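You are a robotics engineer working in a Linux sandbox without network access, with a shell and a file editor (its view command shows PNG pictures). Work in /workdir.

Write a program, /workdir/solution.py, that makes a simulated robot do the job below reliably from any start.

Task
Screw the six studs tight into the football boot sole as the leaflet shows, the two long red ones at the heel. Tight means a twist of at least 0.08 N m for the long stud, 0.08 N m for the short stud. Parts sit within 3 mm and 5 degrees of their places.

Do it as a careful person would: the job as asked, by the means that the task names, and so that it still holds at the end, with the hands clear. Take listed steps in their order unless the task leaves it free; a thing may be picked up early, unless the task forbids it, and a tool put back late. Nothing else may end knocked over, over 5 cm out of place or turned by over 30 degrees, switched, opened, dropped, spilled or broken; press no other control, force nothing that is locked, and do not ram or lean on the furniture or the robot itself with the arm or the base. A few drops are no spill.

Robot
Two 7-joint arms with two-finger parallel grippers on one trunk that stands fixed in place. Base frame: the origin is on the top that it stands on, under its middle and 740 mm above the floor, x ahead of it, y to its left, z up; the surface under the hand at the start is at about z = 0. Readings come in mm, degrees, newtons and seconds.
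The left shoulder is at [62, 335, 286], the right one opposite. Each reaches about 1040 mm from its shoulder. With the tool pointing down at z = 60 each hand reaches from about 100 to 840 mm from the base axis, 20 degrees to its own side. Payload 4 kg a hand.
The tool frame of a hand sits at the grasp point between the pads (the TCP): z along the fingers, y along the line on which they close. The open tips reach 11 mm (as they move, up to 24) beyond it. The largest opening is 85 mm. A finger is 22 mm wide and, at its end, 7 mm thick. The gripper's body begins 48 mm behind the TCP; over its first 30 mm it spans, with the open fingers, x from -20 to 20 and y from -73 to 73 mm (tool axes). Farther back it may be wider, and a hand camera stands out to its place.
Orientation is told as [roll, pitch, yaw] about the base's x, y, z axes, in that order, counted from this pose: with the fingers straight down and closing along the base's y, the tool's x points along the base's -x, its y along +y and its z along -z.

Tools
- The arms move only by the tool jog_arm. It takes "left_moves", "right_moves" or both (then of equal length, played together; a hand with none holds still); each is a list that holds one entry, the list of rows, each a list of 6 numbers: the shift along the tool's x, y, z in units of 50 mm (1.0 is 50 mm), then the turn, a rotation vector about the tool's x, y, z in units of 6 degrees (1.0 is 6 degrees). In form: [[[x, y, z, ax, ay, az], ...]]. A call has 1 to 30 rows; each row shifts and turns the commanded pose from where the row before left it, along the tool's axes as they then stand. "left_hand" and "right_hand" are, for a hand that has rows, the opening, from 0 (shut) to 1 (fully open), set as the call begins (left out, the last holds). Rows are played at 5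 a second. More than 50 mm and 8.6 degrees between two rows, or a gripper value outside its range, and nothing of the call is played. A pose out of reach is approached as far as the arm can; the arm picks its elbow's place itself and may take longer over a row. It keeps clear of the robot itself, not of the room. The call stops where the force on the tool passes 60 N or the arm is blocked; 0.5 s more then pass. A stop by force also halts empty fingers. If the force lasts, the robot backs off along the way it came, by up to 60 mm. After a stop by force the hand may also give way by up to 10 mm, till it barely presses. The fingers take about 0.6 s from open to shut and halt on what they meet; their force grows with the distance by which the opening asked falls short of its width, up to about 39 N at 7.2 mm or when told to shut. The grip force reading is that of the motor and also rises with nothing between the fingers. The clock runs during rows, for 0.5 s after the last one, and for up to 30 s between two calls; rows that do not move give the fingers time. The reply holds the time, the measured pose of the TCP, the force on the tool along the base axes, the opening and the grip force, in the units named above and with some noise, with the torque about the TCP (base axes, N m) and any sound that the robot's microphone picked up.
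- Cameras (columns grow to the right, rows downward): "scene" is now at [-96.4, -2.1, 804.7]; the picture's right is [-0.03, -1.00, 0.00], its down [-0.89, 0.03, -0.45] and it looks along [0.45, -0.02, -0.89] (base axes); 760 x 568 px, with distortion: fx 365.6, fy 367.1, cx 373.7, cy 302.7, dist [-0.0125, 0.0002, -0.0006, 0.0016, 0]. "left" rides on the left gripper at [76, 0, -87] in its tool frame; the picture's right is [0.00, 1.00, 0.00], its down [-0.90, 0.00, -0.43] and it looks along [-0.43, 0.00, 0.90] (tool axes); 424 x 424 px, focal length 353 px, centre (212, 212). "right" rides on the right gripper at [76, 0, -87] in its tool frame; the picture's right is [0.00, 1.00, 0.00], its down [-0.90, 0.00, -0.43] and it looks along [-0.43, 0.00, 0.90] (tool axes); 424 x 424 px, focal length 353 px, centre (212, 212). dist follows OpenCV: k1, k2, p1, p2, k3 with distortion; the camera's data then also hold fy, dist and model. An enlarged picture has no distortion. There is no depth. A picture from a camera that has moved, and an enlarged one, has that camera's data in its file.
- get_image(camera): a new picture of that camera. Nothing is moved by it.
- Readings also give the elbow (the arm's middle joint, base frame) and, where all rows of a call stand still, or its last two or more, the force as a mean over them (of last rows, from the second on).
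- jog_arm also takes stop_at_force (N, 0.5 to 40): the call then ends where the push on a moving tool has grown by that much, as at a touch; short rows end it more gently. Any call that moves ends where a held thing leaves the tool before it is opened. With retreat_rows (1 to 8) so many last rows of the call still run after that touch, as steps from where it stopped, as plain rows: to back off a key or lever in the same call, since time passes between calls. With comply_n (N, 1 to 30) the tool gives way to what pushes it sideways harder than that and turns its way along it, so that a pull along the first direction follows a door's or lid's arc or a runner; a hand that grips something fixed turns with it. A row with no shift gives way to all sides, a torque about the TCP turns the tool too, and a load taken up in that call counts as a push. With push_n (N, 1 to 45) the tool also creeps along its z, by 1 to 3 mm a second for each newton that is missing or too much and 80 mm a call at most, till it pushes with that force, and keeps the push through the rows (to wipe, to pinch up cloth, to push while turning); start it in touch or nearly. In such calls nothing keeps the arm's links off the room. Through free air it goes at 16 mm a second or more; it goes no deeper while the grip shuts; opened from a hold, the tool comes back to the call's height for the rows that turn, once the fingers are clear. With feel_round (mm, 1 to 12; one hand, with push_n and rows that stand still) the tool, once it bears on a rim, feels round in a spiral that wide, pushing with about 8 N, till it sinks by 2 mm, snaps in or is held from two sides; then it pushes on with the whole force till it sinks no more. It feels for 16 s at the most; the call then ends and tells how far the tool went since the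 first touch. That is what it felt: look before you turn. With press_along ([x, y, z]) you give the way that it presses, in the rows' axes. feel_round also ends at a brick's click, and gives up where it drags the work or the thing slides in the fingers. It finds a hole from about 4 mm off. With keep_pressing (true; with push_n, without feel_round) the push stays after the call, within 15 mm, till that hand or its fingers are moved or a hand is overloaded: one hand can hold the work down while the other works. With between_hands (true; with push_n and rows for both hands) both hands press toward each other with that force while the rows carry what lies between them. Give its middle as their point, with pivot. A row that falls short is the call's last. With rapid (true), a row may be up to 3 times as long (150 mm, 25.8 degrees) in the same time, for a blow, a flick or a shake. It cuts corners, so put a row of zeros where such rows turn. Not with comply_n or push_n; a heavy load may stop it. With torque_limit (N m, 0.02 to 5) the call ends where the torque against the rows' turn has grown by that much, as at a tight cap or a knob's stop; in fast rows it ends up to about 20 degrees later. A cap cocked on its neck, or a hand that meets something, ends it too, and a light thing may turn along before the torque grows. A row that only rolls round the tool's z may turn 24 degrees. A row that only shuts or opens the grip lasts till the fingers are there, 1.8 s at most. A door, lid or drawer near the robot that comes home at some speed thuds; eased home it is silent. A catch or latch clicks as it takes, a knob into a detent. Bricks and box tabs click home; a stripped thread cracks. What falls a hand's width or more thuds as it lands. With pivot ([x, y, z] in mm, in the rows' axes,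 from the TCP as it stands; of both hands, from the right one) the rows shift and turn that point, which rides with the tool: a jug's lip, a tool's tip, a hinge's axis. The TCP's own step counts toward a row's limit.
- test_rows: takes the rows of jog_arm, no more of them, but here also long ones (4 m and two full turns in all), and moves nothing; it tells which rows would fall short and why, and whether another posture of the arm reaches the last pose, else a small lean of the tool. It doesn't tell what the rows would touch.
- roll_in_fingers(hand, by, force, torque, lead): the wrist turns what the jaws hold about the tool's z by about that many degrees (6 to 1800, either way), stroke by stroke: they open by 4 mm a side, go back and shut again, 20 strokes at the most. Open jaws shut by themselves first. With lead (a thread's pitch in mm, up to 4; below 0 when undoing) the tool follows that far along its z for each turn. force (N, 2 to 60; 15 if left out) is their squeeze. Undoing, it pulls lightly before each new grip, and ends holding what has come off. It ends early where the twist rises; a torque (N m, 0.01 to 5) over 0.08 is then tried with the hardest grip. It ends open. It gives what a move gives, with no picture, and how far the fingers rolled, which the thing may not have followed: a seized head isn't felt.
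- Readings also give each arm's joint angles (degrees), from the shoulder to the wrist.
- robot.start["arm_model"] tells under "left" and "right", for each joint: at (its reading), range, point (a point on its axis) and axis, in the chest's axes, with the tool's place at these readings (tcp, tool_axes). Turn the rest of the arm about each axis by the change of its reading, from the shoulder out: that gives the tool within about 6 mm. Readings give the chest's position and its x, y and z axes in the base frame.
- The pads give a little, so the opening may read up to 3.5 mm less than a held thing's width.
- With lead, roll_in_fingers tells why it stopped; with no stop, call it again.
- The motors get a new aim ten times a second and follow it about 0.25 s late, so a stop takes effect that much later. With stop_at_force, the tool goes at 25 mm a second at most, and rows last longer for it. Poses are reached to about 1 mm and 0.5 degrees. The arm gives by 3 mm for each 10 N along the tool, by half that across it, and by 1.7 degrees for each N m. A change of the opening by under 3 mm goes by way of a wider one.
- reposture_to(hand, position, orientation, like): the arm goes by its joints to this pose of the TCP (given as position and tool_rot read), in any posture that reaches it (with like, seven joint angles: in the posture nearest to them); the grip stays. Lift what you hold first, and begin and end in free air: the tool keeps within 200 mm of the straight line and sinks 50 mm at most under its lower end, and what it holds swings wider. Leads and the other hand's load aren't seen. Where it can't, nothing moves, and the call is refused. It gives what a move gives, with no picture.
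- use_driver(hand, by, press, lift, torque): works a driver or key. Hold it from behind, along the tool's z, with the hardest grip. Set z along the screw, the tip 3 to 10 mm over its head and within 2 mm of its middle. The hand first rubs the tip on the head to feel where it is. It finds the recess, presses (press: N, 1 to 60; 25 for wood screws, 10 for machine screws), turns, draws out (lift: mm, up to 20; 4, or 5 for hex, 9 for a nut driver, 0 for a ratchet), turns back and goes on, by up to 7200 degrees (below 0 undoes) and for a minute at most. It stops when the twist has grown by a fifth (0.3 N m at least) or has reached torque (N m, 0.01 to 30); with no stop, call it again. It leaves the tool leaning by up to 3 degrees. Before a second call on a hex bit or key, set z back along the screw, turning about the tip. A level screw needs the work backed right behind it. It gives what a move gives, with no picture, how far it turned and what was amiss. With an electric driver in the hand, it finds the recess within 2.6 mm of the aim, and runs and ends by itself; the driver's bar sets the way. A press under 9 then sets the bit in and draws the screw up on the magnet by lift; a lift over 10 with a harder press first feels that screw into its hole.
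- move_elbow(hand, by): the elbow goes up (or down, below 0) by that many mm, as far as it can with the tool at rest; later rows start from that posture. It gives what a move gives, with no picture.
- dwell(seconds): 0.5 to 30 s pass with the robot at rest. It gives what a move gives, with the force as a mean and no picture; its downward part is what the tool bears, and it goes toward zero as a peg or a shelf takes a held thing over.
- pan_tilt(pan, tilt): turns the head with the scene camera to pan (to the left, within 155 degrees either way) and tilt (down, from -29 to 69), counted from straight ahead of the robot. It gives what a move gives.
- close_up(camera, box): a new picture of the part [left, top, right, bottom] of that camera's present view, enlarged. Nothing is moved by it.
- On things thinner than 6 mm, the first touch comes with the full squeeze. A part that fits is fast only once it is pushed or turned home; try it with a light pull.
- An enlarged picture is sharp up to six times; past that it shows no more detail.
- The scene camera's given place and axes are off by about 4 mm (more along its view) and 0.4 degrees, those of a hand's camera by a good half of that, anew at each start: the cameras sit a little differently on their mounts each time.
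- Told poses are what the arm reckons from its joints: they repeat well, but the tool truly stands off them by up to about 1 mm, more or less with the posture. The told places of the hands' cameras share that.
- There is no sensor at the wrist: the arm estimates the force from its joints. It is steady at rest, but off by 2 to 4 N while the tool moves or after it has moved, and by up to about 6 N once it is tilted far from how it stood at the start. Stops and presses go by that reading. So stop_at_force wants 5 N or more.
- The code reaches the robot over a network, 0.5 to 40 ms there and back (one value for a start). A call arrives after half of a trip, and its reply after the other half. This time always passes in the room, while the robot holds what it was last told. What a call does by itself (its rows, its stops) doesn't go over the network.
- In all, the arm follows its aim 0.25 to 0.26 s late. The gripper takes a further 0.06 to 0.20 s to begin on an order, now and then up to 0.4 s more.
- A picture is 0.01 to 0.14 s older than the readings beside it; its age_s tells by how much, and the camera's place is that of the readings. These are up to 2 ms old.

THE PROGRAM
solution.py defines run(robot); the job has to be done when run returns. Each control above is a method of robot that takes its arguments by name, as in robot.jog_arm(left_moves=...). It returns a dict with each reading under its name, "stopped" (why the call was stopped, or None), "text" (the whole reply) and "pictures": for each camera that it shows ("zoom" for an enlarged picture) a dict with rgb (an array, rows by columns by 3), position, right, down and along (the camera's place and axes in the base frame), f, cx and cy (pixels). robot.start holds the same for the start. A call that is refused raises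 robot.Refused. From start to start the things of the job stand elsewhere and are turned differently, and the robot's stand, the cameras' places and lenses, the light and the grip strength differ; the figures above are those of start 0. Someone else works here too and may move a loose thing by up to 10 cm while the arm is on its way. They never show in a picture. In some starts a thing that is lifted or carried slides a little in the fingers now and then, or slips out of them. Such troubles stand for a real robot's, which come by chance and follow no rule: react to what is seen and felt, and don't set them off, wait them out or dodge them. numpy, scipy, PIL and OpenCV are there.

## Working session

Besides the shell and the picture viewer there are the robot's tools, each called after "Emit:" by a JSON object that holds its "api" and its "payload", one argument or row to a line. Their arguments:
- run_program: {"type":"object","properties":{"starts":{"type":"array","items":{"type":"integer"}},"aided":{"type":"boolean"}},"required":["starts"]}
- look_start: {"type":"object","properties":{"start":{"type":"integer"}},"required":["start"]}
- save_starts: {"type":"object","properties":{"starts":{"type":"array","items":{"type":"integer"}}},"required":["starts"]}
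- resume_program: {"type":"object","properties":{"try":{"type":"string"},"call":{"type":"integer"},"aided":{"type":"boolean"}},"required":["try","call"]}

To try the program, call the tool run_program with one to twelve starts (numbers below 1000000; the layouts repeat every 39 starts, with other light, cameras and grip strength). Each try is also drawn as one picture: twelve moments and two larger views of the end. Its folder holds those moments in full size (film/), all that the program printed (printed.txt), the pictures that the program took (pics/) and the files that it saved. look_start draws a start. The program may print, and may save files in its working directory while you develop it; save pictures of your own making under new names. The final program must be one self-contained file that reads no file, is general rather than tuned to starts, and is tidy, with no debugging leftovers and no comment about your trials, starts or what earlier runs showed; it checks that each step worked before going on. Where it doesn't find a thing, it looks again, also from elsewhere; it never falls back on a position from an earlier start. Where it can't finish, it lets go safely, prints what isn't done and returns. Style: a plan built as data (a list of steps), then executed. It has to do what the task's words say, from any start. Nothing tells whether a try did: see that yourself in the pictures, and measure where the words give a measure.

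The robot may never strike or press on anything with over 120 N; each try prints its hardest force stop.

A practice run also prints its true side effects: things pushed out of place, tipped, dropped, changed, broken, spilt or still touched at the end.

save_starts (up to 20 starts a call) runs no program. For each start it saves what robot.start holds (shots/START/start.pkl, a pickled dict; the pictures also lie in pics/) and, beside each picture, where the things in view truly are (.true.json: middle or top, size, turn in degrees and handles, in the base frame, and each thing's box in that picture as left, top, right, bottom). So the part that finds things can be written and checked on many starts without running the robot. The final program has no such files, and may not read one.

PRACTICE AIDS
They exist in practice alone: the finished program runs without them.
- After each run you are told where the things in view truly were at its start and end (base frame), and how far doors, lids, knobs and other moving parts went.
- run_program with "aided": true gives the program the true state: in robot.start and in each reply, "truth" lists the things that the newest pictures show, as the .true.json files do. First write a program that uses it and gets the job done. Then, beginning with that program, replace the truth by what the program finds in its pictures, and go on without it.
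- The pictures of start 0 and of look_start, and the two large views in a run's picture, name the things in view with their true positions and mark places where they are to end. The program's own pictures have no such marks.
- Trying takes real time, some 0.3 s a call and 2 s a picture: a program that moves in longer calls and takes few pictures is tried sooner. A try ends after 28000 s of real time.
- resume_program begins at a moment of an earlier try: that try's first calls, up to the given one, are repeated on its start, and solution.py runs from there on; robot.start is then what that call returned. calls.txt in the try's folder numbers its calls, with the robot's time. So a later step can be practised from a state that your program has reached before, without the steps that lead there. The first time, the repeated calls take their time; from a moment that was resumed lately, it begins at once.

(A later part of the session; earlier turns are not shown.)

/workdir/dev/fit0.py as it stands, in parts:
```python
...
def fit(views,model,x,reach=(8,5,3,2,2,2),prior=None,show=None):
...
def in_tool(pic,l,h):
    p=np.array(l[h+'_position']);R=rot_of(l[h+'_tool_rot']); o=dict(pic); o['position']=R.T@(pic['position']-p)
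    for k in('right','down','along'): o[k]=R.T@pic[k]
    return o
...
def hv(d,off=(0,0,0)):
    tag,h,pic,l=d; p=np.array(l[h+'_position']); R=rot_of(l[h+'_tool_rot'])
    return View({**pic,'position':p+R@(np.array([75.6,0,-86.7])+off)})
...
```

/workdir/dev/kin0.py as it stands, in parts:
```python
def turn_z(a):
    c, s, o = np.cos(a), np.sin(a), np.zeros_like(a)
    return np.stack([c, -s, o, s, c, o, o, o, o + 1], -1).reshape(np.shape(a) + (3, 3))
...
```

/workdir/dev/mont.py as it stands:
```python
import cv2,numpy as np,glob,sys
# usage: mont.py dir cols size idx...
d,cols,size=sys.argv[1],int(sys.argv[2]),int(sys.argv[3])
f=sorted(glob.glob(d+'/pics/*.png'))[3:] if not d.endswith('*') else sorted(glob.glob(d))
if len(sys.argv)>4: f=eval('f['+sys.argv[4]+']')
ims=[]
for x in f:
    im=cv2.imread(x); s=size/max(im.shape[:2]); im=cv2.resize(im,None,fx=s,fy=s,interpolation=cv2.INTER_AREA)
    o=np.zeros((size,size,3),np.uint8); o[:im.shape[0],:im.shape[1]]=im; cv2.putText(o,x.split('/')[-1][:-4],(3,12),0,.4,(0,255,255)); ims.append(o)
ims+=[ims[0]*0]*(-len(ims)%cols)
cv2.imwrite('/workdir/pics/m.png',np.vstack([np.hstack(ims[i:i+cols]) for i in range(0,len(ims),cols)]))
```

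View /workdir/pics/m.png

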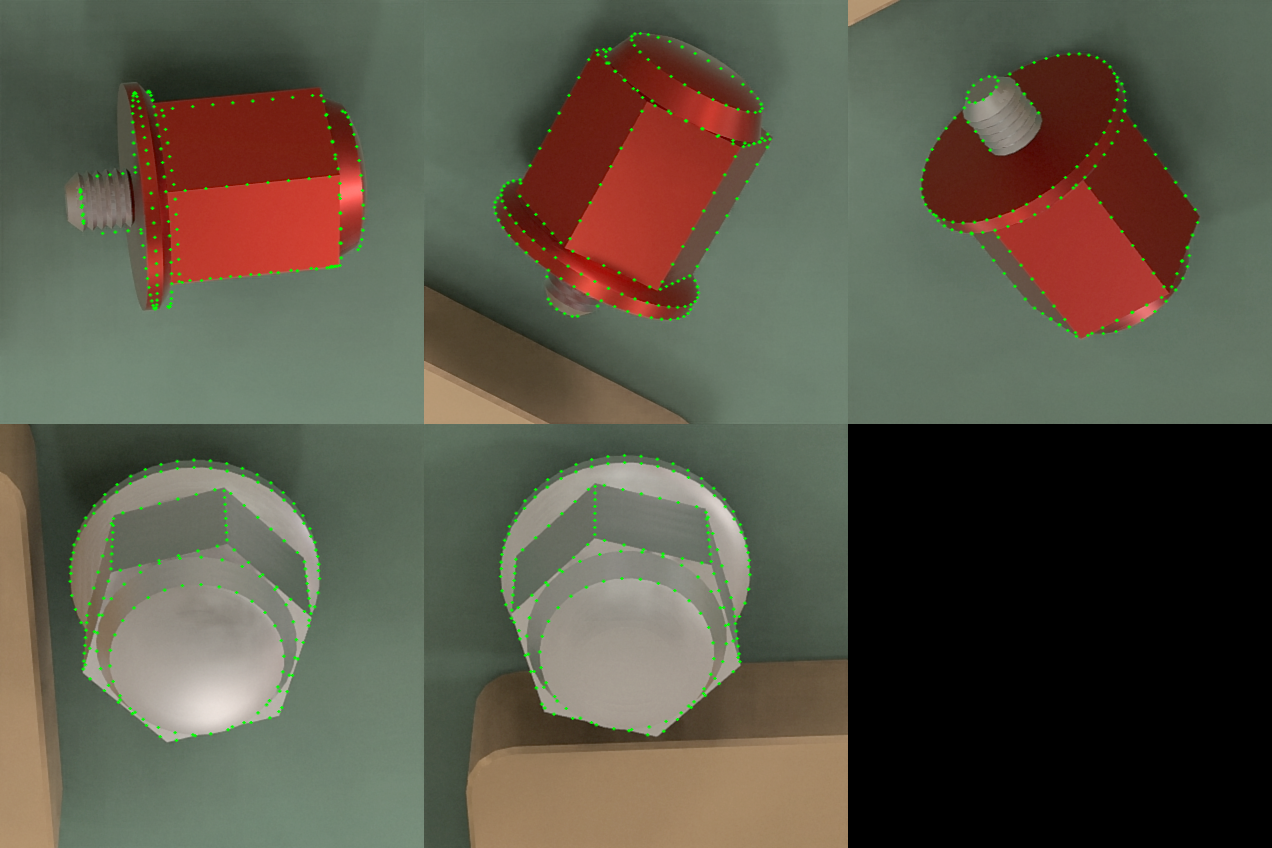

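```bash
cd /workdir; mkdir -p src; cat > src/a_head.py <<'EOF'
"""Screw six studs into a football boot sole: red ones at the heel, then the middle pair, then the toe pair.

Lengths are in mm, joint angles in degrees, poses are 4 x 4 matrices in the base frame.
A stud's frame lies at the middle of its flange's underside, with z towards the dome and x towards a corner.
"""
import itertools
import warnings
from dataclasses import dataclass, field

import cv2
import numpy as np
from scipy.spatial.transform import Rotation

HANDS = ("left", "right")
UP = np.array([0.0, 0.0, 1.0])

# The parts.
FLANGE_RADIUS, FLANGE_TOP = 9.5, 2.05
FLAT_RADIUS, CORNER_RADIUS = 7.4, 8.545
HEX_TOP = {"long": 16.0, "short": 11.05}
DOME_HEIGHT = 3.0
THREAD_LENGTH, THREAD_RADIUS = 5.5, 2.5
SOCKET_HEIGHT = 58.0
BOARD_HALF, BOARD_HEIGHT = (90.0, 100.0), 9.0
HOLDER_HALF, HOLDER_HEIGHT = 20.0, 21.0

# The hand, in its tool frame.
FULL_OPENING = 85.3
PAD_HALF_WIDTH, PAD_LENGTH, PAD_THICKNESS = 11.0, 37.5, 8.0
CAMERA_PLACE = np.array([75.6, 0.0, -86.7])
CAMERA_AXES = np.array([[0.0, 1.0, 0.0], [-0.9025, 0.0, -0.4307], [-0.4307, 0.0, 0.9025]])
FINGERS_DOWN = np.diag([-1.0, 1.0, -1.0])


class Trouble(Exception):
    """A step did not work out; the job looks again and makes a new plan."""


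# ---------------------------------------------------------------- geometry

def unit(v):
    v = np.asarray(v, float)
    return v / np.maximum(np.linalg.norm(v, axis=-1, keepdims=True), 1e-9)


def turn(axis, degrees):
    """Rotation matrices about the x (0), y (1) or z (2) axis."""
    angle = np.radians(degrees)
    i, j = (axis + 1) % 3, (axis + 2) % 3
    matrix = np.zeros(np.shape(angle) + (3, 3))
    matrix[..., axis, axis] = 1
    matrix[..., i, i] = matrix[..., j, j] = np.cos(angle)
    matrix[..., j, i] = np.sin(angle)
    matrix[..., i, j] = -matrix[..., j, i]
    return matrix


def frame(position=(0, 0, 0), rotation=np.eye(3)):
    position = np.asarray(position, float)
    pose = np.zeros(np.broadcast_shapes(position.shape[:-1], rotation.shape[:-2]) + (4, 4))
    pose[..., :3, :3], pose[..., :3, 3], pose[..., 3, 3] = rotation, position, 1
    return pose


def shifted(pose, shift):
    return frame(pose[..., :3, 3] + shift, pose[..., :3, :3])


def inverse(pose):
    back = np.swapaxes(pose[..., :3, :3], -1, -2)
    return frame(-(back @ pose[..., :3, 3:])[..., 0], back)


def carry(pose, points):
    """Points of a pose's frame, in the frame that the pose is given in."""
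    return np.asarray(points) @ np.swapaxes(pose[..., :3, :3], -1, -2) + pose[..., None, :3, 3]


def angle_between(a, b):
    return np.degrees(np.arccos(np.clip(np.sum(unit(a) * unit(b), axis=-1), -1, 1)))


def heading(v):
    return np.degrees(np.arctan2(v[..., 1], v[..., 0]))


def distance(a, b):
    return np.linalg.norm(np.asarray(a) - b, axis=-1)


def fingertip(opening):
    """How far the fingertips reach beyond the TCP; the linkage swings them forward as they shut."""
    return np.sqrt(57.5 ** 2 - (opening / 2 - 5.7) ** 2) - 33.0


EOF
cat > src/c_shapes.py <<'EOF'
# ---------------------------------------------------------------- edge models of the parts

def ring(radius, z, count):
    """Edge points (place and direction) along a circle."""
    c, s, _ = turn(2, np.arange(count) * 360 / count)[:, :, 0].T
    return np.column_stack([radius * c, radius * s, np.full(count, z), -s, c, 0 * c])


def line(start, end, count):
    start, end = np.array(start, float), np.array(end, float)
    share = (np.arange(count)[:, None] + 0.5) / count
    return np.hstack([start + share * (end - start), np.tile(unit(end - start), (count, 1))])


def prism(radius_below, radius_above, bottom, top, sides):
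    """A convex solid as rows of planes: normal . point <= offset."""
    slope = (radius_below - radius_above) / (top - bottom)
    c, s, _ = turn(2, (np.arange(sides) + 0.5) * 360 / sides)[:, :, 0].T
    walls = np.column_stack([c, s, np.full(sides, slope), np.full(sides, radius_below + slope * bottom)])
    return np.vstack([walls / np.hypot(1, slope), [0, 0, 1, top], [0, 0, -1, -bottom]])


def block(low, high):
    return np.column_stack([np.vstack([np.eye(3), -np.eye(3)]), np.r_[high, -np.array(low, float)]])


def placed(pose, solid):
    normals = solid[:, :3] @ pose[:3, :3].T
    return np.column_stack([normals, solid[:, 3] + normals @ pose[:3, 3]])


def hidden(points, eye, solids):
    """Which points lie behind one of the solids, seen from the eye."""
    result = np.zeros(len(points), bool)
    for solid in solids:
        rate = (eye - points) @ solid[:, :3].T + 1e-9
        share = (solid[:, 3] - 0.12 - points @ solid[:, :3].T) / rate
        result |= np.where(rate < 0, share, 0).max(1).clip(0) < np.where(rate > 0, share, 1).min(1).clip(None, 1)
    return result


@dataclass
class Shape:
    edges: np.ndarray
    solids: list

    def seen(self, pose, eye, blockers=()):
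        """The edge points that show from the eye, in the shape's own frame."""
        solids = [placed(pose, solid) for solid in self.solids] + list(blockers)
        return self.edges[~hidden(carry(pose, self.edges[:, :3]), eye, solids)]


def stud_shape(top):
    corners = CORNER_RADIUS * turn(2, np.arange(7) * 60)[:, :2, 0]
    edges = [ring(FLANGE_RADIUS, 0, 48), ring(FLANGE_RADIUS, 1.25, 48), ring(7.25, top, 24), ring(6.2, top + 2.2, 30),
             ring(THREAD_RADIUS, 1 - THREAD_LENGTH, 12)]
    for a, b in zip(corners, corners[1:]):
        edges += [line([*a, FLANGE_TOP], [*a, top], int(top / 1.5)), line([*a, top], [*b, top], 6),
                  line([*a, FLANGE_TOP], [*b, FLANGE_TOP], 6)]
    solids = [prism(FLANGE_RADIUS, FLANGE_RADIUS, 0, 1.25, 24), prism(FLANGE_RADIUS, 8.3, 1.25, FLANGE_TOP, 24),
              prism(FLAT_RADIUS, FLAT_RADIUS, 1.25, top, 6), prism(7.25, 6.2, top, top + 2.2, 24),
              prism(6.2, 2.5, top + 2.2, top + DOME_HEIGHT, 24),
              prism(THREAD_RADIUS, THREAD_RADIUS, 1 - THREAD_LENGTH, 0, 12)]
    return Shape(np.vstack(edges), solids)


def socket_shape():
    edges = [ring(10.85, 0, 48), ring(10.85, -1.0, 48), ring(5.0, 0, 36)]
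    return Shape(np.vstack(edges), [prism(10.85, 10.85, -3, 0, 24)])


def holder_shape():
    half = HOLDER_HALF
    sides = [line(spin @ [half, 4 - half, 0], spin @ [half, half - 4, 0], 16) for spin in turn(2, np.arange(4) * 90)]
    return Shape(np.vstack(sides + [ring(2.9, 0, 24)]), [])


def open_pads_shape():
    """The outline of the open pads as their own camera sees it."""
    edges = []
    for side in (-1, 1):
        inner, outer, tip = side * FULL_OPENING / 2, side * (FULL_OPENING / 2 + 8.4), fingertip(FULL_OPENING)
        edges += [line([9.7, inner, tip], [9.7, outer, tip], 8), line([9.7, inner, tip], [-9.7, inner, tip], 12),
                  line([-9.7, inner, tip], [-9.7, inner, tip - 30], 12),
                  line([9.7, outer, tip], [9.7, outer, tip - 20], 10)]
    return Shape(np.vstack(edges), [])


def pad_solids(tool, opening):
    tip, inner = fingertip(opening) + 0.3, opening / 2 - 0.3
    return [placed(tool, block([-PAD_HALF_WIDTH - 0.3, low, tip - 90], [PAD_HALF_WIDTH + 0.3, low + 14, tip]))
            for low in (inner, -inner - 14)]


STUD_SHAPES = {kind: stud_shape(top) for kind, top in HEX_TOP.items()}
SOCKET_SHAPE, HOLDER_SHAPE, PADS_SHAPE = socket_shape(), holder_shape(), open_pads_shape()


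EOF
cat > src/d_view.py <<'EOF'
# ---------------------------------------------------------------- pictures

class Camera:
    """A pinhole camera in the base frame."""

    def __init__(self, eye, axes, focal, centre, size):
        self.eye, self.axes, self.focal = np.array(eye, float), np.array(axes, float), focal
        self.centre, self.size = np.array(centre) - 0.5, np.array(size)

    def project(self, points):
        local = (np.asarray(points) - self.eye) @ self.axes.T
        return self.centre + self.focal * local[..., :2] / np.maximum(local[..., 2:], 1)

    def shows(self, points, border=0):
        pixels = self.project(points)
        return ((pixels >= border) & (pixels <= self.size - 1 - border)).all(-1)

    def hit(self, pixel, point, normal=UP):
        """Where a pixel's ray meets the plane through the point."""
        ray = np.append((pixel - self.centre) / self.focal, 1) @ self.axes
        return self.eye + ray * ((point - self.eye) @ normal) / (ray @ normal)

    def scale(self, point):
        """Pixels per mm at a point."""
        return self.focal / max((point - self.eye) @ self.axes[2], 1)


class View(Camera):
    """An enlarged (and so undistorted) picture, with the means to lay edge models on it."""

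    def __init__(self, picture, eye):
        self.rgb = picture["rgb"]
        super().__init__(eye, [picture[name] for name in ("right", "down", "along")], picture["f"],
                         (picture["cx"], picture["cy"]), self.rgb.shape[1::-1])
        smooth = cv2.GaussianBlur(np.sqrt(self.rgb.astype(np.float32)), (0, 0), 1.1)
        self.slopes = [cv2.Sobel(smooth, -1, 1, 0) / 8, cv2.Sobel(smooth, -1, 0, 1) / 8]
        self.faint = 0.04 + 2.5 * float(np.median(np.linalg.norm(self.slopes[0], axis=-1)))

    def trace(self, edges, pose):
        """Pixels and picture normals of edge points."""
        pixels = self.project(carry(pose, edges[:, :3]))
        along = unit(self.project(carry(pose, edges[:, :3] + 0.01 * edges[:, 3:])) - pixels)
        return pixels, along[:, ::-1] * [1, -1]

    def nearest_edges(self, pixels, normals, reach):
        """For each pixel, the way along its normal to a picture edge, and how clear that edge is (0 to 1)."""
        steps = np.arange(-reach - 1, reach + 1.1, 0.5)
        places = (pixels[:, None] + steps[:, None] * normals[:, None]).astype(np.float32)
        dx, dy = (cv2.remap(slope, places, None, cv2.INTER_LINEAR) for slope in self.slopes)
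        nx, ny = normals.T[:, :, None, None]
        across = np.linalg.norm(dx * nx + dy * ny, axis=-1)
        sideways = np.linalg.norm(dx * ny - dy * nx, axis=-1)
        clear = across ** 2 / (across ** 2 + self.faint ** 2 + 4 * sideways ** 2)
        before, middle, after = across[:, :-2], across[:, 1:-1], across[:, 2:]
        peaks = (middle >= before) & (middle > after)
        merit = peaks * clear[:, 1:-1] * middle ** 0.25 * np.exp(-0.5 * (steps[1:-1] / reach) ** 2)
        best = np.arange(len(pixels)), merit.argmax(1)
        nudge = 0.25 * (before - after)[best] / np.minimum((before - 2 * middle + after)[best], -1e-6)
        return steps[1:-1][best[1]] + nudge.clip(-0.5, 0.5), (peaks * clear[:, 1:-1])[best]

    def refine(self, shape, guess, slack, reaches, blockers=()):
        """Fit a pose to the picture's edges. The slack gives the expected errors along and about the base axes.

        Returns the share of the shape's visible edges that the picture shows, and the pose.
        """
        def posed(change):
            return frame(guess[:3, 3] + change[:3],
                         Rotation.from_rotvec(change[3:], degrees=True).as_matrix() @ guess[:3, :3])

        change, stiffness = np.zeros(6), 1 / np.square(slack)
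        for reach in reaches:
            edges = shape.seen(posed(change), self.eye, blockers)
            edges = edges[self.shows(carry(posed(change), edges[:, :3]), 3)]
            if len(edges) < 20:
                return 0.0, guess
            pixels, normals = self.trace(edges, posed(change))
            gaps, clear = self.nearest_edges(pixels, normals, reach)
            moved = [self.project(carry(posed(change + 0.01 * e), edges[:, :3])) for e in np.eye(6)]
            rates = np.sum((moved - pixels) * normals, axis=-1).T / 0.01
            step = np.zeros(6)
            for tolerance in reach * np.array([0.6, 0.6, 0.3, 0.3]):
                weighted = rates.T * clear / (1 + ((gaps - rates @ step) / tolerance) ** 2)
                step = np.linalg.solve(weighted @ rates + np.diag(stiffness), weighted @ gaps - stiffness * change)
            change = change + step
        return float(np.mean(clear * np.exp(-((gaps - rates @ step) / 1.3) ** 2))), posed(change)

    def edge_maps(self, shrink):
        """Small, widened maps of the picture's edges, one for each of twelve directions."""
        dx, dy = self.slopes
        xx, xy, yy = (dx * dx).sum(-1), (dx * dy).sum(-1), (dy * dy).sum(-1)
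        wide = cv2.GaussianBlur(xx + yy, (0, 0), 3)
        maps = []
        for c, s, _ in turn(2, np.arange(12) * 15)[:, :, 0].astype(np.float32):
            across = c * c * xx + 2 * c * s * xy + s * s * yy
            clear = across / (across + 2 * self.faint ** 2 + 6 * (xx + yy - across) + 0.3 * wide)
            clear = cv2.dilate(clear, np.ones((shrink + 1 | 1,) * 2, np.uint8))
            maps.append(cv2.GaussianBlur(clear, (0, 0), 0.6 * shrink)[::shrink, ::shrink])
        return np.array(maps)

    def locate(self, shape, guesses, reach, slack, blockers=(), normal=UP, tries=6):
        """Slide each guess by up to reach in the plane with the normal, then refine the most promising ones."""
        scale = self.scale(guesses[0][:3, 3])
        shrink = max(1, round(scale / 2.5))
        span = int(reach * scale / shrink) + 1
        maps = np.pad(self.edge_maps(shrink), ((0, 0), (span, span), (span, span)))
        windows = np.lib.stride_tricks.sliding_window_view(maps, (2 * span + 1,) * 2, axis=(1, 2))
        found = []
        for guess in guesses:
            edges = shape.seen(guess, self.eye, blockers)
            edges = edges[self.shows(carry(guess, edges[:, :3]), shrink)]
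            if len(edges) < 20:
                continue
            pixels, normals = self.trace(edges, guess)
            columns, rows = np.round(pixels / shrink).astype(int).T
            match = windows[np.round(heading(normals) / 15).astype(int) % 12, rows, columns].mean(0)
            shift = (np.array(np.unravel_index(match.argmax(), match.shape))[::-1] - span) * shrink
            place = self.hit(self.project(guess[:3, 3]) + shift, guess[:3, 3], normal)
            found.append((match.max(), frame(place, guess[:3, :3])))
        found.sort(key=lambda entry: -entry[0])
        reaches = np.maximum(scale * np.array([0.9, 0.7, 0.5, 0.35, 0.25, 0.2]), 1.5)
        fits = [self.refine(shape, pose, slack, reaches, blockers) for _, pose in found[:tries]]
        return max(fits, key=lambda fit: fit[0], default=(0.0, guesses[0]))


EOF
cat > dev/lib.py <<'EOF'
import pickle, glob, json, time, sys, os
for _f in sorted(glob.glob('/workdir/src/*.py')): exec(compile(open(_f).read(),_f,'exec'))
np.set_printoptions(precision=2,suppress=True,linewidth=170)
def tool_of(l,h): return frame(l[h+'_position'],Rotation.from_euler('xyz',l[h+'_tool_rot'],degrees=True).as_matrix()@FINGERS_DOWN)
def overlay(v,items,sc=1,text=''):
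    im=(255*(v.rgb[...,::-1]/255.)**.7).astype(np.uint8); im=cv2.resize(im,None,fx=sc,fy=sc,interpolation=cv2.INTER_AREA if sc<1 else cv2.INTER_CUBIC)
    for shape,pose,*b in items:
        for u in (v.project(carry(pose,shape.seen(pose,v.eye,*b)[:,:3]))+.5)*sc-.5: cv2.circle(im,(int(u[0]*16),int(u[1]*16)),12,(0,255,0),-1,cv2.LINE_AA,4)
    cv2.putText(im,text,(3,14),0,.45,(0,255,255)); return im
def sheet(ims,cols,name='/workdir/pics/m.png'):
    ims=list(ims)+[ims[0]*0]*(-len(ims)%cols); cv2.imwrite(name,np.vstack([np.hstack(ims[i:i+cols]) for i in range(0,len(ims),cols)]))
EOF
cat > /tmp/t.py <<'EOF'
exec(open('/workdir/dev/fit0.py').read())
D=pickle.load(open('runs/007_start0/geo.pkl','rb'))
# socket dims
V=[hv(D[i],[0.1,-2.16,0]) for i in range(10,16)]
def model(x,k,_):
    E=np.vstack([ring(x[0],0,48),ring(x[1],x[2],48),ring(5,0),ring(x[3],0)]); c=x[4+3*k:7+3*k]
    e=unit((V[k].eye-c)*[1,1,0]); vis=np.ones(len(E),bool); vis[48:96]=unit(E[48:96,:3])@e>.5
    E[:,:3]+=c; return E,vis
x,e=fit(V,model,np.r_[10.85,10.85,-1,3.4,[397.1,62.5,57.9,376.75,118.25,57.8]*3],reach=(6,5,4,3,2,2)); print(x,e)
ims=[]
# holders
for i,off in ((16,[0.1,-2.16,1]),(21,[2,-3,1]),(25,[2,-3,1])):
    v=hv(D[i],off); r=v.rgb.astype(int); m=((r[...,0]>1.15*r[...,1])&(r[...,0]<2*r[...,1])&(r[...,1]>1.25*r[...,2])).astype(np.uint8)
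    n,lab,st,ce=cv2.connectedComponentsWithStats(m)
    for j in range(1,n):
        if st[j,4]<1500: continue
        d=np.r_[(ce[j]-v.c)/v.f,1]@v.axes; c=v.eye+d*(21-v.eye[2])/d[2]; b,yaw=([323,298],3) if i==16 else ([310,-401],-1)
        def m1(y,j,_):
            h=y[3]; E=np.vstack([line(S@[h,4-h,0],S@[h,h-4,0],16) for S in turn_z(np.arange(4)*np.pi/2)]+[ring(y[4],0,24)]); R=turn_z(y[2]/57.3)
            return np.hstack([E[:,:3]@R.T+[y[0],y[1],21],E[:,3:]@R.T]),np.ones(len(E),bool)
        y,e=fit([v],m1,np.r_[c[:2],yaw,20,2.9],reach=(5,4,3,2,1.5,1.5)); print(i,y,e,turn_z(np.radians(-yaw))[:2,:2]@(y[:2]-b))
EOF
python3 /tmp/t.py
```

```text
[ 10.86  10.89  -1.46   3.79 397.3   62.56  58.31 376.97 118.27  57.97 396.93  62.56  57.67 376.66 118.13  57.8  397.02  62.3   57.85 376.72 118.08  57.83] 0.1596758350090397
16 [363.14 300.57   2.78  20.13   2.58] 0.06959154864498404 [40.22  0.47]
16 [285.47 247.26   2.82  20.04   2.46] 0.05243969754178271 [-40.14 -48.71]
16 [281.2  346.92   2.46  20.17   2.61] 0.08238106823387616 [-39.18  51.04]
21 [ 350.91 -402.79   -1.47   20.      2.79] 0.10938055304755456 [40.93 -1.08]
21 [ 272.29 -351.22   -1.51   20.14    2.54] 0.16768935048753747 [-38.57  49.11]
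21 [ 269.88 -450.88   -1.06   20.03    2.53] 0.05709814455827017 [-39.25 -50.57]
25 [ 350.01 -401.95   -1.25   20.      3.07] 0.13701398400232842 [40.03 -0.25]
25 [ 284.54 -451.57   -0.52   18.78    4.46] 0.6069711935784048 [-24.57 -51.01]
```

```bash
cd /workdir; sed -i 's/ring(10.85, -1.0, 48), ring(5.0, 0, 36)\]/ring(10.85, -1.45, 48), ring(5.0, 0, 36), ring(3.8, 0, 24)]/' src/c_shapes.py
cat > src/b_arm.py <<'EOF'
# ---------------------------------------------------------------- arm kinematics

class Arm:
    """The joints of one arm: they turn about z and y by turns when the arm stands straight up."""

    def __init__(self, model, chest):
        rotation, offset, points, axes = np.eye(3), np.zeros(3), [], []
        for reading, point, axis in zip(model["at"], np.array(model["point"]), np.array(model["axis"])):
            points.append(rotation @ point + offset)
            axes.append(rotation @ axis)
            back = Rotation.from_rotvec(-reading * unit(axis), degrees=True).as_matrix()
            offset, rotation = offset + rotation @ (point - back @ point), rotation @ back
        points = np.array(points + [rotation @ model["tcp"] + offset]) + chest
        self.foot, self.links = points[0], np.diff(points, axis=0)
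        self.signs = np.sign(np.sum(axes, axis=1))
        self.tool_axes = np.round(rotation @ np.array(model["tool_axes"]).T)
        self.limits = np.array(model["range"])

    def chain(self, joints):
        """The places of the seven joints, and the tool's pose."""
        angles = np.asarray(joints) * self.signs
        rotation, place, places = np.eye(3), self.foot + 0 * angles[..., :3], []
        for i, link in enumerate(self.links):
            places.append(place)
            rotation = rotation @ turn(1 if i % 2 else 2, angles[..., i])
            place = place + rotation @ link
        return np.stack(places, -2), frame(place, rotation @ self.tool_axes)

    def solve(self, tool, third, bend):
        """Joints for a tool pose, given the third joint and the sign of the sixth; NaN where out of reach."""
        links = self.links
        upper, fore = links[1:3, 2].sum(), links[3:5, 2].sum()
        shoulder_step, elbow_step = links[:2, 1].sum(), links[2:5, 1].sum()
        last = tool[..., :3, :3] @ self.tool_axes.T
        wrist = tool[..., :3, 3] - last @ links[5:].sum(0) - self.foot - UP * links[0, 2]
        a3 = third * self.signs[2] + 0 * wrist[..., 0]
        cos_part, sin_part = 2 * upper * fore, 2 * shoulder_step * fore * np.sin(np.radians(a3))
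        rest = (np.sum(wrist ** 2, -1) - upper ** 2 - fore ** 2 - elbow_step ** 2 - shoulder_step ** 2
                - 2 * shoulder_step * elbow_step * np.cos(np.radians(a3)))
        with np.errstate(invalid="ignore"):
            a4 = np.degrees(np.arctan2(sin_part, cos_part) + np.arccos(rest / np.hypot(cos_part, sin_part)))
            bent = turn(1, a4) @ [0, elbow_step, fore] + UP * upper
            span = (turn(2, a3) @ bent[..., None])[..., 0] + [0, shoulder_step, 0]
            a2 = np.degrees(np.arccos(wrist[..., 2] / np.hypot(span[..., 0], span[..., 2]))
                            - np.arctan2(span[..., 0], span[..., 2]))
            a1 = heading(wrist) - heading((turn(1, a2) @ span[..., None])[..., 0])
            left = np.swapaxes(turn(2, a1) @ turn(1, a2) @ turn(2, a3) @ turn(1, a4), -1, -2) @ last
            a5 = np.degrees(np.arctan2(bend * left[..., 1, 2], bend * left[..., 0, 2]))
            a6 = bend * np.degrees(np.arccos(left[..., 2, 2].clip(-1, 1)))
            a7 = np.degrees(np.arctan2(bend * left[..., 2, 1], -bend * left[..., 2, 0]))
            return (np.stack([a1, a2, a3, a4, a5, a6, a7], -1) * self.signs + 180) % 360 - 180

    def slack(self, joints):
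        """Each joint's way to its nearer limit."""
        return np.minimum(joints - self.limits[:, 0], self.limits[:, 1] - joints)


EOF
cat > dev/exp.py <<'EOF'
import pickle, time
np.set_printoptions(precision=2,suppress=True,linewidth=170); warnings.simplefilter('ignore')
class X:
    def __init__(s,robot):
        s.r=robot; s.last=robot.start; s.D=[]; s.off={'left':np.array([.1,-2.16,1.]),'right':np.array([2,-3,1.])}
        m=robot.start.get('arm_model')
        if m: s.arms={h:Arm(m[h],np.array(robot.start['chest position'])) for h in HANDS}
    def call(s,n,**k):
        o=getattr(s.r,n)(**k)
        if 'left_position' in o: s.last=o
        return o
    def tool(s,h): return frame(s.last[h+'_position'],Rotation.from_euler('xyz',s.last[h+'_tool_rot'],degrees=True).as_matrix()@FINGERS_DOWN)
    def goq(s,h,q):
        T=s.arms[h].chain(np.array(q,float))[1]
        o=s.call('reposture_to',hand=h,position=T[:3,3].tolist(),orientation=Rotation.from_matrix(T[:3,:3]@FINGERS_DOWN).as_euler('xyz',degrees=True).tolist(),like=[float(v) for v in q])
        print('goq',h,np.round(q),o[h+'_joint angles'],o['t'],o['stopped'])
    def go(s,h,T,q3=0,bend=1): s.goq(h,s.arms[h].solve(T,q3,bend))
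    def jog(s,h,G,step=25,still=0,grip=None,quiet=False,**k):
        T=s.tool(h); d=G[:3,3]-T[:3,3]; rv=Rotation.from_matrix(T[:3,:3].T@G[:3,:3]).as_rotvec(degrees=True)
        n=int(max(1,np.ceil(np.linalg.norm(d)/step),np.ceil(np.linalg.norm(rv)/8)))
        rows=[[*((T[:3,:3]@Rotation.from_rotvec(rv*i/n,degrees=True).as_matrix()).T@d/n/50),*(rv/n/6)] for i in range(n)]+[[0]*6]*still
        if grip is not None: k[h+'_hand']=grip/85.3
        o=s.call('jog_arm',**{h+'_moves':[np.array(rows,float).tolist()]},**k); T=s.tool(h)
        if not quiet: print('jog',d,'err',T[:3,3]-G[:3,3],Rotation.from_matrix(T[:3,:3]@G[:3,:3].T).as_rotvec(degrees=True),'F',o[h+'_wrist_force'],'w',o[h+'_grip_width'],o['stopped'] or '')
        return o
    def grip(s,h,w,n=4):
        o=s.call('jog_arm',**{h+'_moves':[[[0]*6]*n],h+'_hand':w/85.3}); print('grip',w,o[h+'_grip_width'],o[h+'_grip_force'],o[h+'_wrist_force'],o[h+'_position'],o['stopped'] or ''); return o
    def look(s,h,P=None,half=24,tag=''):
        T=s.tool(h); eye=carry(T,[CAMERA_PLACE+s.off[h]])[0]; box=[0,0,424,424]
        if P is not None:
            c=Camera(eye,CAMERA_AXES@T[:3,:3].T,352.9,(212,212),(424,424)); r=int(max(36,half*c.scale(P))); u=np.clip(c.project(P),r,424-r).astype(int); box=[int(v) for v in (*(u-r),*(u+r))]
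        o=s.call('close_up',camera=h,box=box); pic=o['pictures']['zoom']; s.truth=o.get('truth')
        s.D.append((tag,h,pic,{k:v for k,v in s.last.items() if k not in('pictures','truth')})); pickle.dump(s.D,open('geo.pkl','wb'))
        return View(pic,eye)
    def upright(s,h,kind,P,tag='up'):
        v=s.look(h,P+[0,0,5]); T=s.tool(h)
        sc,p=v.locate(STUD_SHAPES[kind],frame(P,turn(2,np.arange(0,60,10))),6,[3,3,2,3,3,10],pad_solids(T,s.last[h+'_grip_width'])); print('stud',round(sc,2),p[:3,3],p[:3,2],heading(p[:3,0])%60); return p
    def socket(s,h,P,block=[]):
        v=s.look(h,np.array(P,float),tag='sock'); T=s.tool(h)
        sc,p=v.locate(SOCKET_SHAPE,[frame(P)],6,[3,3,2,.1,.1,.1],pad_solids(T,s.last[h+'_grip_width'])+block); print('socket',round(sc,2),p[:3,3]); return p[:3,3]
    def held(s,h,kind,G):
        T=s.tool(h); S=T@G; v=s.look(h,S[:3,3]+5*S[:3,2],tag='held')
        sc,p=v.locate(STUD_SHAPES[kind],[S@frame(rotation=turn(2,a)) for a in range(0,60,10)],3,[3,3,3,10,10,10],pad_solids(T,s.last[h+'_grip_width']),normal=v.axes[2]); G=inverse(T)@p; print('held',round(sc,2),G[:3,3],G[:3,2].round(3).tolist(),G[:3,0]); return G
    def say(s,o): print([l for l in o['text'].split('\n') if not l.startswith(('left_','right_','chest','head'))],o['stopped'])
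    def studs(s): print([(t['centre'],t['yaw'],t['tilt']) for t in (s.truth or []) if t['name'].endswith('stud')] if isinstance(s.truth,list) else s.truth)
EOF
cat > /tmp/e1.py <<'EOF'
def run(robot):
    x=X(robot); h='right'; x.goq('left',[0,-15,0,45,0,90,0])
    P=np.array([185,207,5.5]); x.go(h,frame(P+[0,0,170],turn(2,200)@FINGERS_DOWN)); x.jog(h,frame(P+[0,0,60],turn(2,200)@FINGERS_DOWN),grip=26,still=2)
    S=x.upright(h,'short',P); a=heading(S[:3,0]); a=a+60*round((200-a)/60)
    G=frame(S[:3,3]+UP*(3+24.4),turn(2,a)@FINGERS_DOWN)
    for i in range(3): x.jog(h,shifted(G,UP*25),still=2)
    S=x.upright(h,'short',S[:3,3]); G[:3,3]=S[:3,3]+UP*27.4
    for i in range(4): x.jog(h,G,step=8,still=2)
    S=x.upright(h,'short',S[:3,3])
    x.grip(h,12); x.grip(h,0); H=inverse(x.tool(h))@S; print('expected',H[:3,3]); H=x.held(h,'short',H)
    x.jog(h,shifted(G,UP*90)); H=x.held(h,'short',H)
    C=np.array([397.3,62.2,58]); x.go(h,frame(C+UP*70,turn(2,200)@FINGERS_DOWN))
    x.jog(h,frame(C+UP*52,turn(2,200)@FINGERS_DOWN),still=2)
    H=x.held(h,'short',H); C=x.socket(h,C,[placed(x.tool(h)@H,q) for q in STUD_SHAPES['short'].solids])
    T=x.tool(h); S=T@H; R=Rotation.align_vectors([UP],[S[:3,2]])[0].as_matrix()@S[:3,:3]
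    at=lambda z: frame(C+UP*z,R)@inverse(H)
    for i in range(3): x.jog(h,at(8),step=8,still=2)
    for z in (6,5,4,3,2,1,0): 
        o=x.jog(h,at(z),still=3); print('flange over socket',(x.tool(h)@H)[:3,3]-C); x.say(o)
        if o[h+'_wrist_force'][2]>5: break
    x.held(h,'short',H); x.studs()
    x.grip(h,26); S=x.upright(h,'short',C+UP*3); x.studs()
    x.jog(h,shifted(x.tool(h),UP*30),still=5); S=x.upright(h,'short',C+UP*3); x.studs()
    pickle.dump((C,S),open('cs.pkl','wb'))
EOF
cat src/*.py dev/exp.py /tmp/e1.py > solution.py
```

```text
(no output)
```

Emit:
{"api": "run_program", "payload": {
  "starts": [0],
  "aided": true
}}

```text
start 0: the program ran to its end; ended at 44 s after 34 calls; force stops 0; side effects: none; picture: runs/008_start0/film.png
truly, at the start (base frame, mm): boot sole middle [306.0, 57.0, 29.0], turned 20.0 degrees; long stud middle [352.0, -445.0, 18.0], turned 177.0 degrees; long stud middle [250.0, 368.0, 21.0], turned -10.0 degrees; short stud middle [185.0, 207.0, 10.0], turned 174.0 degrees; short stud middle [187.0, -286.0, 10.0], turned -131.0 degrees; short stud middle [371.0, 269.0, 19.0], turned -104.0 degrees; short stud middle [224.0, -459.0, 19.0], turned -175.0 degrees; second stud board middle [310.0, -401.0, 11.0], turned -91.0 degrees; studding leaflet middle [620.0, 177.0, 133.0], turned -92.0 degrees; stud board middle [323.0, 298.0, 11.0], turned -87.0 degrees
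truly, at the end (base frame, mm): boot sole middle [306.0, 57.0, 29.0], turned 20.0 degrees; long stud middle [250.0, 368.0, 21.0], turned -10.0 degrees; short stud middle [398.0, 62.0, 67.0], turned 170.0 degrees; short stud middle [187.0, -286.0, 10.0], turned -131.0 degrees; short stud middle [371.0, 269.0, 19.0], turned -104.0 degrees; short stud middle [224.0, -459.0, 19.0], turned -175.0 degrees; studding leaflet middle [620.0, 177.0, 133.0], turned -92.0 degrees; stud board middle [323.0, 298.0, 11.0], turned -87.0 degrees
4.9 
held 0.71 [-0.26  0.03 27.36] [0.0, -0.001, -1.0] [ 0.49 -0.87  0.  ]
goq right [ 49.  38.   0.  87.   0.  55. -29.] [48.4, 38.0, -1.0, 86.8, 0.4, 55.1, -29.3] 29.9 None
jog [  0.    0.4 -18. ] err [ 0.   0.1 -0.3] [-0.4  -0.36 -0.3 ] F [-1.5, -0.7, 0.5] w 14.9 
held 0.66 [-0.06 -0.01 27.42] [-0.002, -0.003, -1.0] [-0.5  -0.87  0.  ]
socket 0.85 [398.19  62.07  57.3 ]
jog [  1.03  -0.27 -16.98] err [-0.33  0.27  0.08] [ 0.07 -0.12  0.  ] F [-2.6, 0.4, -0.9] w 14.9 
jog [ 0.33 -0.27 -0.08] err [ 0.97  0.07 -0.12] [ 0.09  0.42 -0.  ] F [-2.6, 0.6, -0.8] w 14.9 
jog [-0.97 -0.07  0.12] err [-0.53  0.17 -0.02] [ 0.07 -0.12  0.  ] F [-1.8, 0.3, -0.5] w 14.9 
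jog [ 0.53 -0.17 -1.98] err [-0.03  0.07 -0.52] [ 0.07 -0.12  0.  ] F [-0.8, 0.2, -1.0] w 14.9 
flange over socket [0.03 0.11 5.48]
['t: 36.2', "right joints allow a turn about the tool's z of: [190.0, -250.0]"] None
jog [ 0.03 -0.07 -0.48] err [-0.03  0.07  0.48] [ 0.07 -0.12  0.  ] F [-0.3, 0.2, -1.1] w 14.9 
flange over socket [0.03 0.11 5.48]
['t: 37.5', "right joints allow a turn about the tool's z of: [190.0, -250.0]"] None
jog [ 0.03 -0.07 -1.48] err [-0.03 -0.03  1.48] [ 0.2  -0.18  0.  ] F [-0.7, 1.9, 1.5] w 14.9 
flange over socket [0.06 0.07 5.48]
['t: 38.8', "right joints allow a turn about the tool's z of: [190.0, -250.0]"] None
jog [ 0.03  0.03 -2.48] err [0.17 0.07 2.48] [-0.1   0.35  0.  ] F [-1.9, 1.0, 6.6] w 14.9 
flange over socket [0.   0.03 5.48]
['t: 40.1', "right joints allow a turn about the tool's z of: [190.0, -250.0]"] None
held 0.66 [ 0.17  0.23 27.48] [-0.011, -0.009, -1.0] [-0.49 -0.87  0.01]
[([352.0, -445.0, 18.0], 177.0, 98), ([250.0, 368.0, 21.0], -10.0, 0), ([398.0, 62.0, 67.0], 170.0, 0), ([187.0, -286.0, 10.0], -131.0, 0), ([371.0, 269.0, 19.0], -104.0, 0), ([224.0, -459.0, 19.0], -175.0, 0)]
grip 26 25.7 0.1 [-0.5, -0.2, -1.2] [398.5, 62.1, 90.2] 
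stud 0.73 [398.58  62.06  62.93] [-0.  0.  1.] 19.846157647082155
[([352.0, -445.0, 18.0], 177.0, 98), ([250.0, 368.0, 21.0], -10.0, 0), ([398.0, 62.0, 67.0], 170.0, 0), ([187.0, -286.0, 10.0], -131.0, 0), ([371.0, 269.0, 19.0], -104.0, 0), ([224.0, -459.0, 19.0], -175.0, 0)]
jog [ 0.  0. 30.] err [-0.1 -0.2 -3.9] [0. 0. 0.] F [-1.5, 1.2, -0.3] w 25.7 
stud 0.7 [398.71  62.11  62.87] [-0.  0.  1.] 19.7555716169594
[([352.0, -445.0, 18.0], 177.0, 98), ([250.0, 368.0, 21.0], -10.0, 0), ([398.0, 62.0, 67.0], 170.0, 0), ([187.0, -286.0, 10.0], -131.0, 0), ([371.0, 269.0, 19.0], -104.0, 0), ([224.0, -459.0, 19.0], -175.0, 0)]
```

```bash
cd /workdir; head -21 runs/008_start0/printed.txt | cut -c1-170; tail -5 runs/008_start0/calls.txt
cat > /tmp/e1.py <<'EOF'
def run(robot):
    x=X(robot); h='right'
    S=x.upright(h,'short',np.array([398.7,62.1,62.9])); C=np.array([398.6,62.1,57.3])
    T=x.tool(h); G=frame(S[:3,3]+UP*28.4,T[:3,:3])
    for i in range(2): x.jog(h,G,step=8,still=2)
    x.grip(h,12)
    for i in range(5):
        t=time.time(); o=x.call('roll_in_fingers',hand=h,by=720,force=15,torque=0.15,lead=0.8); x.say(o); print(time.time()-t,o[h+'_position'],o[h+'_tool_rot'],o[h+'_joint angles'],o[h+'_grip_width'],o[h+'_wrist_force'],[k for k in o.keys()][-8:])
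        S=x.upright(h,'short',S[:3,3]); x.studs()
EOF
cat src/*.py dev/exp.py /tmp/e1.py > solution.py
```

```text
goq left [  0 -15   0  45   0  90   0] [0.0, -14.9, 0.2, 44.8, -0.2, 90.1, 0.5] 7.5 None
goq right [ 77.  39.   0.  75.   0.  66. -57.] [76.9, 39.0, 0.1, 75.0, 0.0, 66.0, -56.6] 12.9 None
jog [   0.3   -0.5 -109.7] err [-0.2 -1.1  0.5] [ 0.09  0.03 -0.4 ] F [-0.9, 1.3, -0.1] w 25.9 
stud 0.8 [186.08 207.11   5.58] [-0.  0.  1.] 24.63281525827644
jog [ 1.28  1.21 -8.02] err [ 0.32  0.69 -0.08] [ 0.22 -0.01  0.07] F [-1.6, 1.1, 0.5] w 25.9 
jog [-0.32 -0.69  0.08] err [ 0.22 -0.11 -0.08] [-0.36  0.06  0.07] F [-1.9, 0.1, 0.0] w 25.9 
jog [-0.22  0.11  0.08] err [-0.68 -0.21 -0.08] [ 0.22 -0.01  0.07] F [-1.4, 0.4, -0.4] w 25.9 
stud 0.77 [186.18 207.09   5.68] [-0.  0.  1.] 24.506420856390264
jog [  0.78   0.19 -24.82] err [0.12 0.21 0.52] [ 0.22 -0.01  0.07] F [-1.5, -0.9, -0.2] w 25.9 
jog [-0.12 -0.21 -0.52] err [-0.08  0.11 -0.38] [-0.36  0.06  0.07] F [-2.1, -0.7, 0.1] w 25.9 
jog [ 0.08 -0.11  0.38] err [ 0.02 -0.29  0.02] [ 0.22 -0.01  0.07] F [-1.5, 0.1, -1.2] w 25.9 
jog [-0.02  0.29 -0.02] err [ 0.22 -0.39  0.22] [-0.13  0.05 -0.33] F [-1.5, -0.3, -2.0] w 25.9 
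stud 0.76 [186.19 207.05   5.8 ] [-0.  0.  1.] 24.520038436989275
grip 12 14.9 11.4 [-1.1, -0.4, -2.1] [186.4, 206.8, 33.2] 
grip 0 14.9 35.9 [-1.0, -0.4, -2.3] [186.4, 206.7, 33.2] 
expected [-0.   -0.46 27.4 ]
held 0.66 [-0.15  0.25 27.4 ] [-0.004, -0.007, -1.0] [ 1. -0. -0.]
jog [-0.22  0.39 89.88] err [0.12 0.81 0.92] [ 0.04 -0.09  0.17] F [-1.2, 0.6, -1.5] w 14.9 
held 0.71 [-0.26  0.03 27.36] [0.0, -0.001, -1.0] [ 0.49 -0.87  0.  ]
goq right [ 49.  38.   0.  87.   0.  55. -29.] [48.4, 38.0, -1.0, 86.8, 0.4, 55.1, -29.3] 29.9 None
jog [  0.    0.4 -18. ] err [ 0.   0.1 -0.3] [-0.4  -0.36 -0.3 ] F [-1.5, -0.7, 0.5] w 14.9 
30 40.1 s close_up
31 42.1 s jog_arm
32 42.1 s close_up
33 44.1 s jog_arm
34 44.1 s close_up
```

Emit:
{"api": "resume_program", "payload": {
  "try": "008_start0",
  "call": 33,
  "aided": true
}}

```text
start 0: the program ran to its end; ended at 250 s after 14 calls; force stops 0; side effects: none; picture: runs/009_start0/film.png
truly, at the start (base frame, mm): boot sole middle [306.0, 57.0, 29.0], turned 20.0 degrees; long stud middle [352.0, -445.0, 18.0], turned 177.0 degrees; long stud middle [250.0, 368.0, 21.0], turned -10.0 degrees; short stud middle [185.0, 207.0, 10.0], turned 174.0 degrees; short stud middle [187.0, -286.0, 10.0], turned -131.0 degrees; short stud middle [371.0, 269.0, 19.0], turned -104.0 degrees; short stud middle [224.0, -459.0, 19.0], turned -175.0 degrees; second stud board middle [310.0, -401.0, 11.0], turned -91.0 degrees; studding leaflet middle [620.0, 177.0, 133.0], turned -92.0 degrees; stud board middle [323.0, 298.0, 11.0], turned -87.0 degrees
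truly, at the end (base frame, mm): boot sole middle [306.0, 56.0, 29.0], turned 20.0 degrees; long stud middle [250.0, 368.0, 21.0], turned -10.0 degrees; short stud middle [398.0, 62.0, 62.0], turned 170.0 degrees; short stud middle [187.0, -286.0, 10.0], turned -131.0 degrees; short stud middle [371.0, 269.0, 19.0], turned -104.0 degrees; short stud middle [224.0, -459.0, 19.0], turned -175.0 degrees; studding leaflet middle [620.0, 177.0, 133.0], turned -92.0 degrees; stud board middle [323.0, 298.0, 11.0], turned -87.0 degrees
.1, -3.1, 87.4, 3.3, 51.7, -32.2] 22.4 [-1.1, 0.3, -1.4] ['right_elbow', 'chest position', 'chest axes', 'head pan, tilt', 'fingers rolled', 'strokes', 'truth', 'pictures']
stud 0.72 [398.7   62.01  59.79] [-0. -0.  1.] 19.507298355080998
[([352.0, -445.0, 18.0], 177.0, 98), ([250.0, 368.0, 21.0], -10.0, 0), ([398.0, 62.0, 64.0], 170.0, 0), ([187.0, -286.0, 10.0], -131.0, 0), ([371.0, 269.0, 19.0], -104.0, 0), ([224.0, -459.0, 19.0], -175.0, 0)]
['t: 227.4', 'fingers rolled: 720.0', 'strokes: 7', 'stopped: the twist at the wrist rose to the torque asked for'] the twist at the wrist rose to the torque asked for
100.31714487075806 [398.2, 62.1, 88.5] [1.1, -0.8, -160.0] [47.5, 42.2, -3.3, 87.4, 3.6, 51.8, -32.2] 22.4 [-2.4, 0.6, 1.4] ['right_elbow', 'chest position', 'chest axes', 'head pan, tilt', 'fingers rolled', 'strokes', 'truth', 'pictures']
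stud 0.71 [398.95  61.76  58.01] [-0. -0.  1.] 20.02308651276685
[([352.0, -445.0, 18.0], 177.0, 98), ([250.0, 368.0, 21.0], -10.0, 0), ([398.0, 62.0, 62.0], 170.0, 0), ([187.0, -286.0, 10.0], -131.0, 0), ([371.0, 269.0, 19.0], -104.0, 0), ([224.0, -459.0, 19.0], -175.0, 0)]
['t: 238.6', 'fingers rolled: 2.0', 'strokes: 2', 'stopped: the twist at the wrist rose to the torque asked for'] the twist at the wrist rose to the torque asked for
14.744043111801147 [398.2, 62.1, 88.3] [1.3, -0.9, -161.5] [47.8, 42.4, -2.9, 87.1, 3.3, 52.2, -33.4] 22.7 [-1.9, 0.4, 0.3] ['right_elbow', 'chest position', 'chest axes', 'head pan, tilt', 'fingers rolled', 'strokes', 'truth', 'pictures']
stud 0.71 [398.91  61.57  58.12] [-0.  0.  1.] 19.429801647982867
[([352.0, -445.0, 18.0], 177.0, 98), ([250.0, 368.0, 21.0], -10.0, 0), ([398.0, 62.0, 62.0], 170.0, 0), ([187.0, -286.0, 10.0], -131.0, 0), ([371.0, 269.0, 19.0], -104.0, 0), ([224.0, -459.0, 19.0], -175.0, 0)]
['t: 249.7', 'fingers rolled: 1.0', 'strokes: 2', 'stopped: the twist at the wrist rose to the torque asked for'] the twist at the wrist rose to the torque asked for
12.31652545928955 [398.4, 62.0, 88.3] [1.2, -0.8, -161.9] [47.7, 42.3, -2.8, 87.2, 3.1, 51.9, -33.7] 22.7 [-1.6, 0.6, -0.2] ['right_elbow', 'chest position', 'chest axes', 'head pan, tilt', 'fingers rolled', 'strokes', 'truth', 'pictures']
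stud 0.71 [398.87  61.53  58.11] [-0.  0.  1.] 19.433646641429895
[([352.0, -445.0, 18.0], 177.0, 98), ([250.0, 368.0, 21.0], -10.0, 0), ([398.0, 62.0, 62.0], 170.0, 0), ([187.0, -286.0, 10.0], -131.0, 0), ([371.0, 269.0, 19.0], -104.0, 0), ([224.0, -459.0, 19.0], -175.0, 0)]
```

```bash
cd /workdir; head -9 runs/009_start0/printed.txt | cut -c1-200; python3 dev/mont.py runs/009_start0 6 280; cp pics/m.png pics/m2.png;  python3 dev/mont.py runs/008_start0 6 280; python3 -c "
import cv2,numpy as np
cv2.imwrite('pics/m.png',np.vstack([cv2.imread('pics/m.png'),cv2.imread('pics/m2.png')]))"
```

```text
stud 0.7 [398.84  62.18  62.88] [-0.  0.  1.] 19.76324203429151
jog [  0.34   0.28 -25.02] err [-0.44 -0.18 -0.08] [0. 0. 0.] F [0.6, 0.4, -0.6] w 25.7 
jog [0.44 0.18 0.08] err [ 0.66 -0.18 -0.28] [0. 0. 0.] F [-0.2, 0.9, -0.8] w 25.7 
grip 12 14.9 9.6 [-0.7, 2.1, -0.7] [399.3, 62.4, 91.0] 
['t: 105.8', 'fingers rolled: 720.0', 'strokes: 6'] None
65.38810873031616 [398.1, 62.1, 89.9] [0.5, -0.5, -160.4] [47.6, 41.8, -2.7, 88.0, 2.6, 51.0, -31.7] 22.4 [-1.2, -0.1, -0.5] ['right_elbow', 'chest position', 'chest axes', 'head pan, tilt', 'fingers 
stud 0.69 [398.7   62.05  61.39] [-0.  0.  1.] 19.735116716302286
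[([352.0, -445.0, 18.0], 177.0, 98), ([250.0, 368.0, 21.0], -10.0, 0), ([398.0, 62.0, 66.0], 170.0, 0), ([187.0, -286.0, 10.0], -131.0, 0), ([371.0, 269.0, 19.0], -104.0, 0), ([224.0, -459.0, 19.0], -
['t: 163.5', 'fingers rolled: 720.0', 'strokes: 6'] None
```

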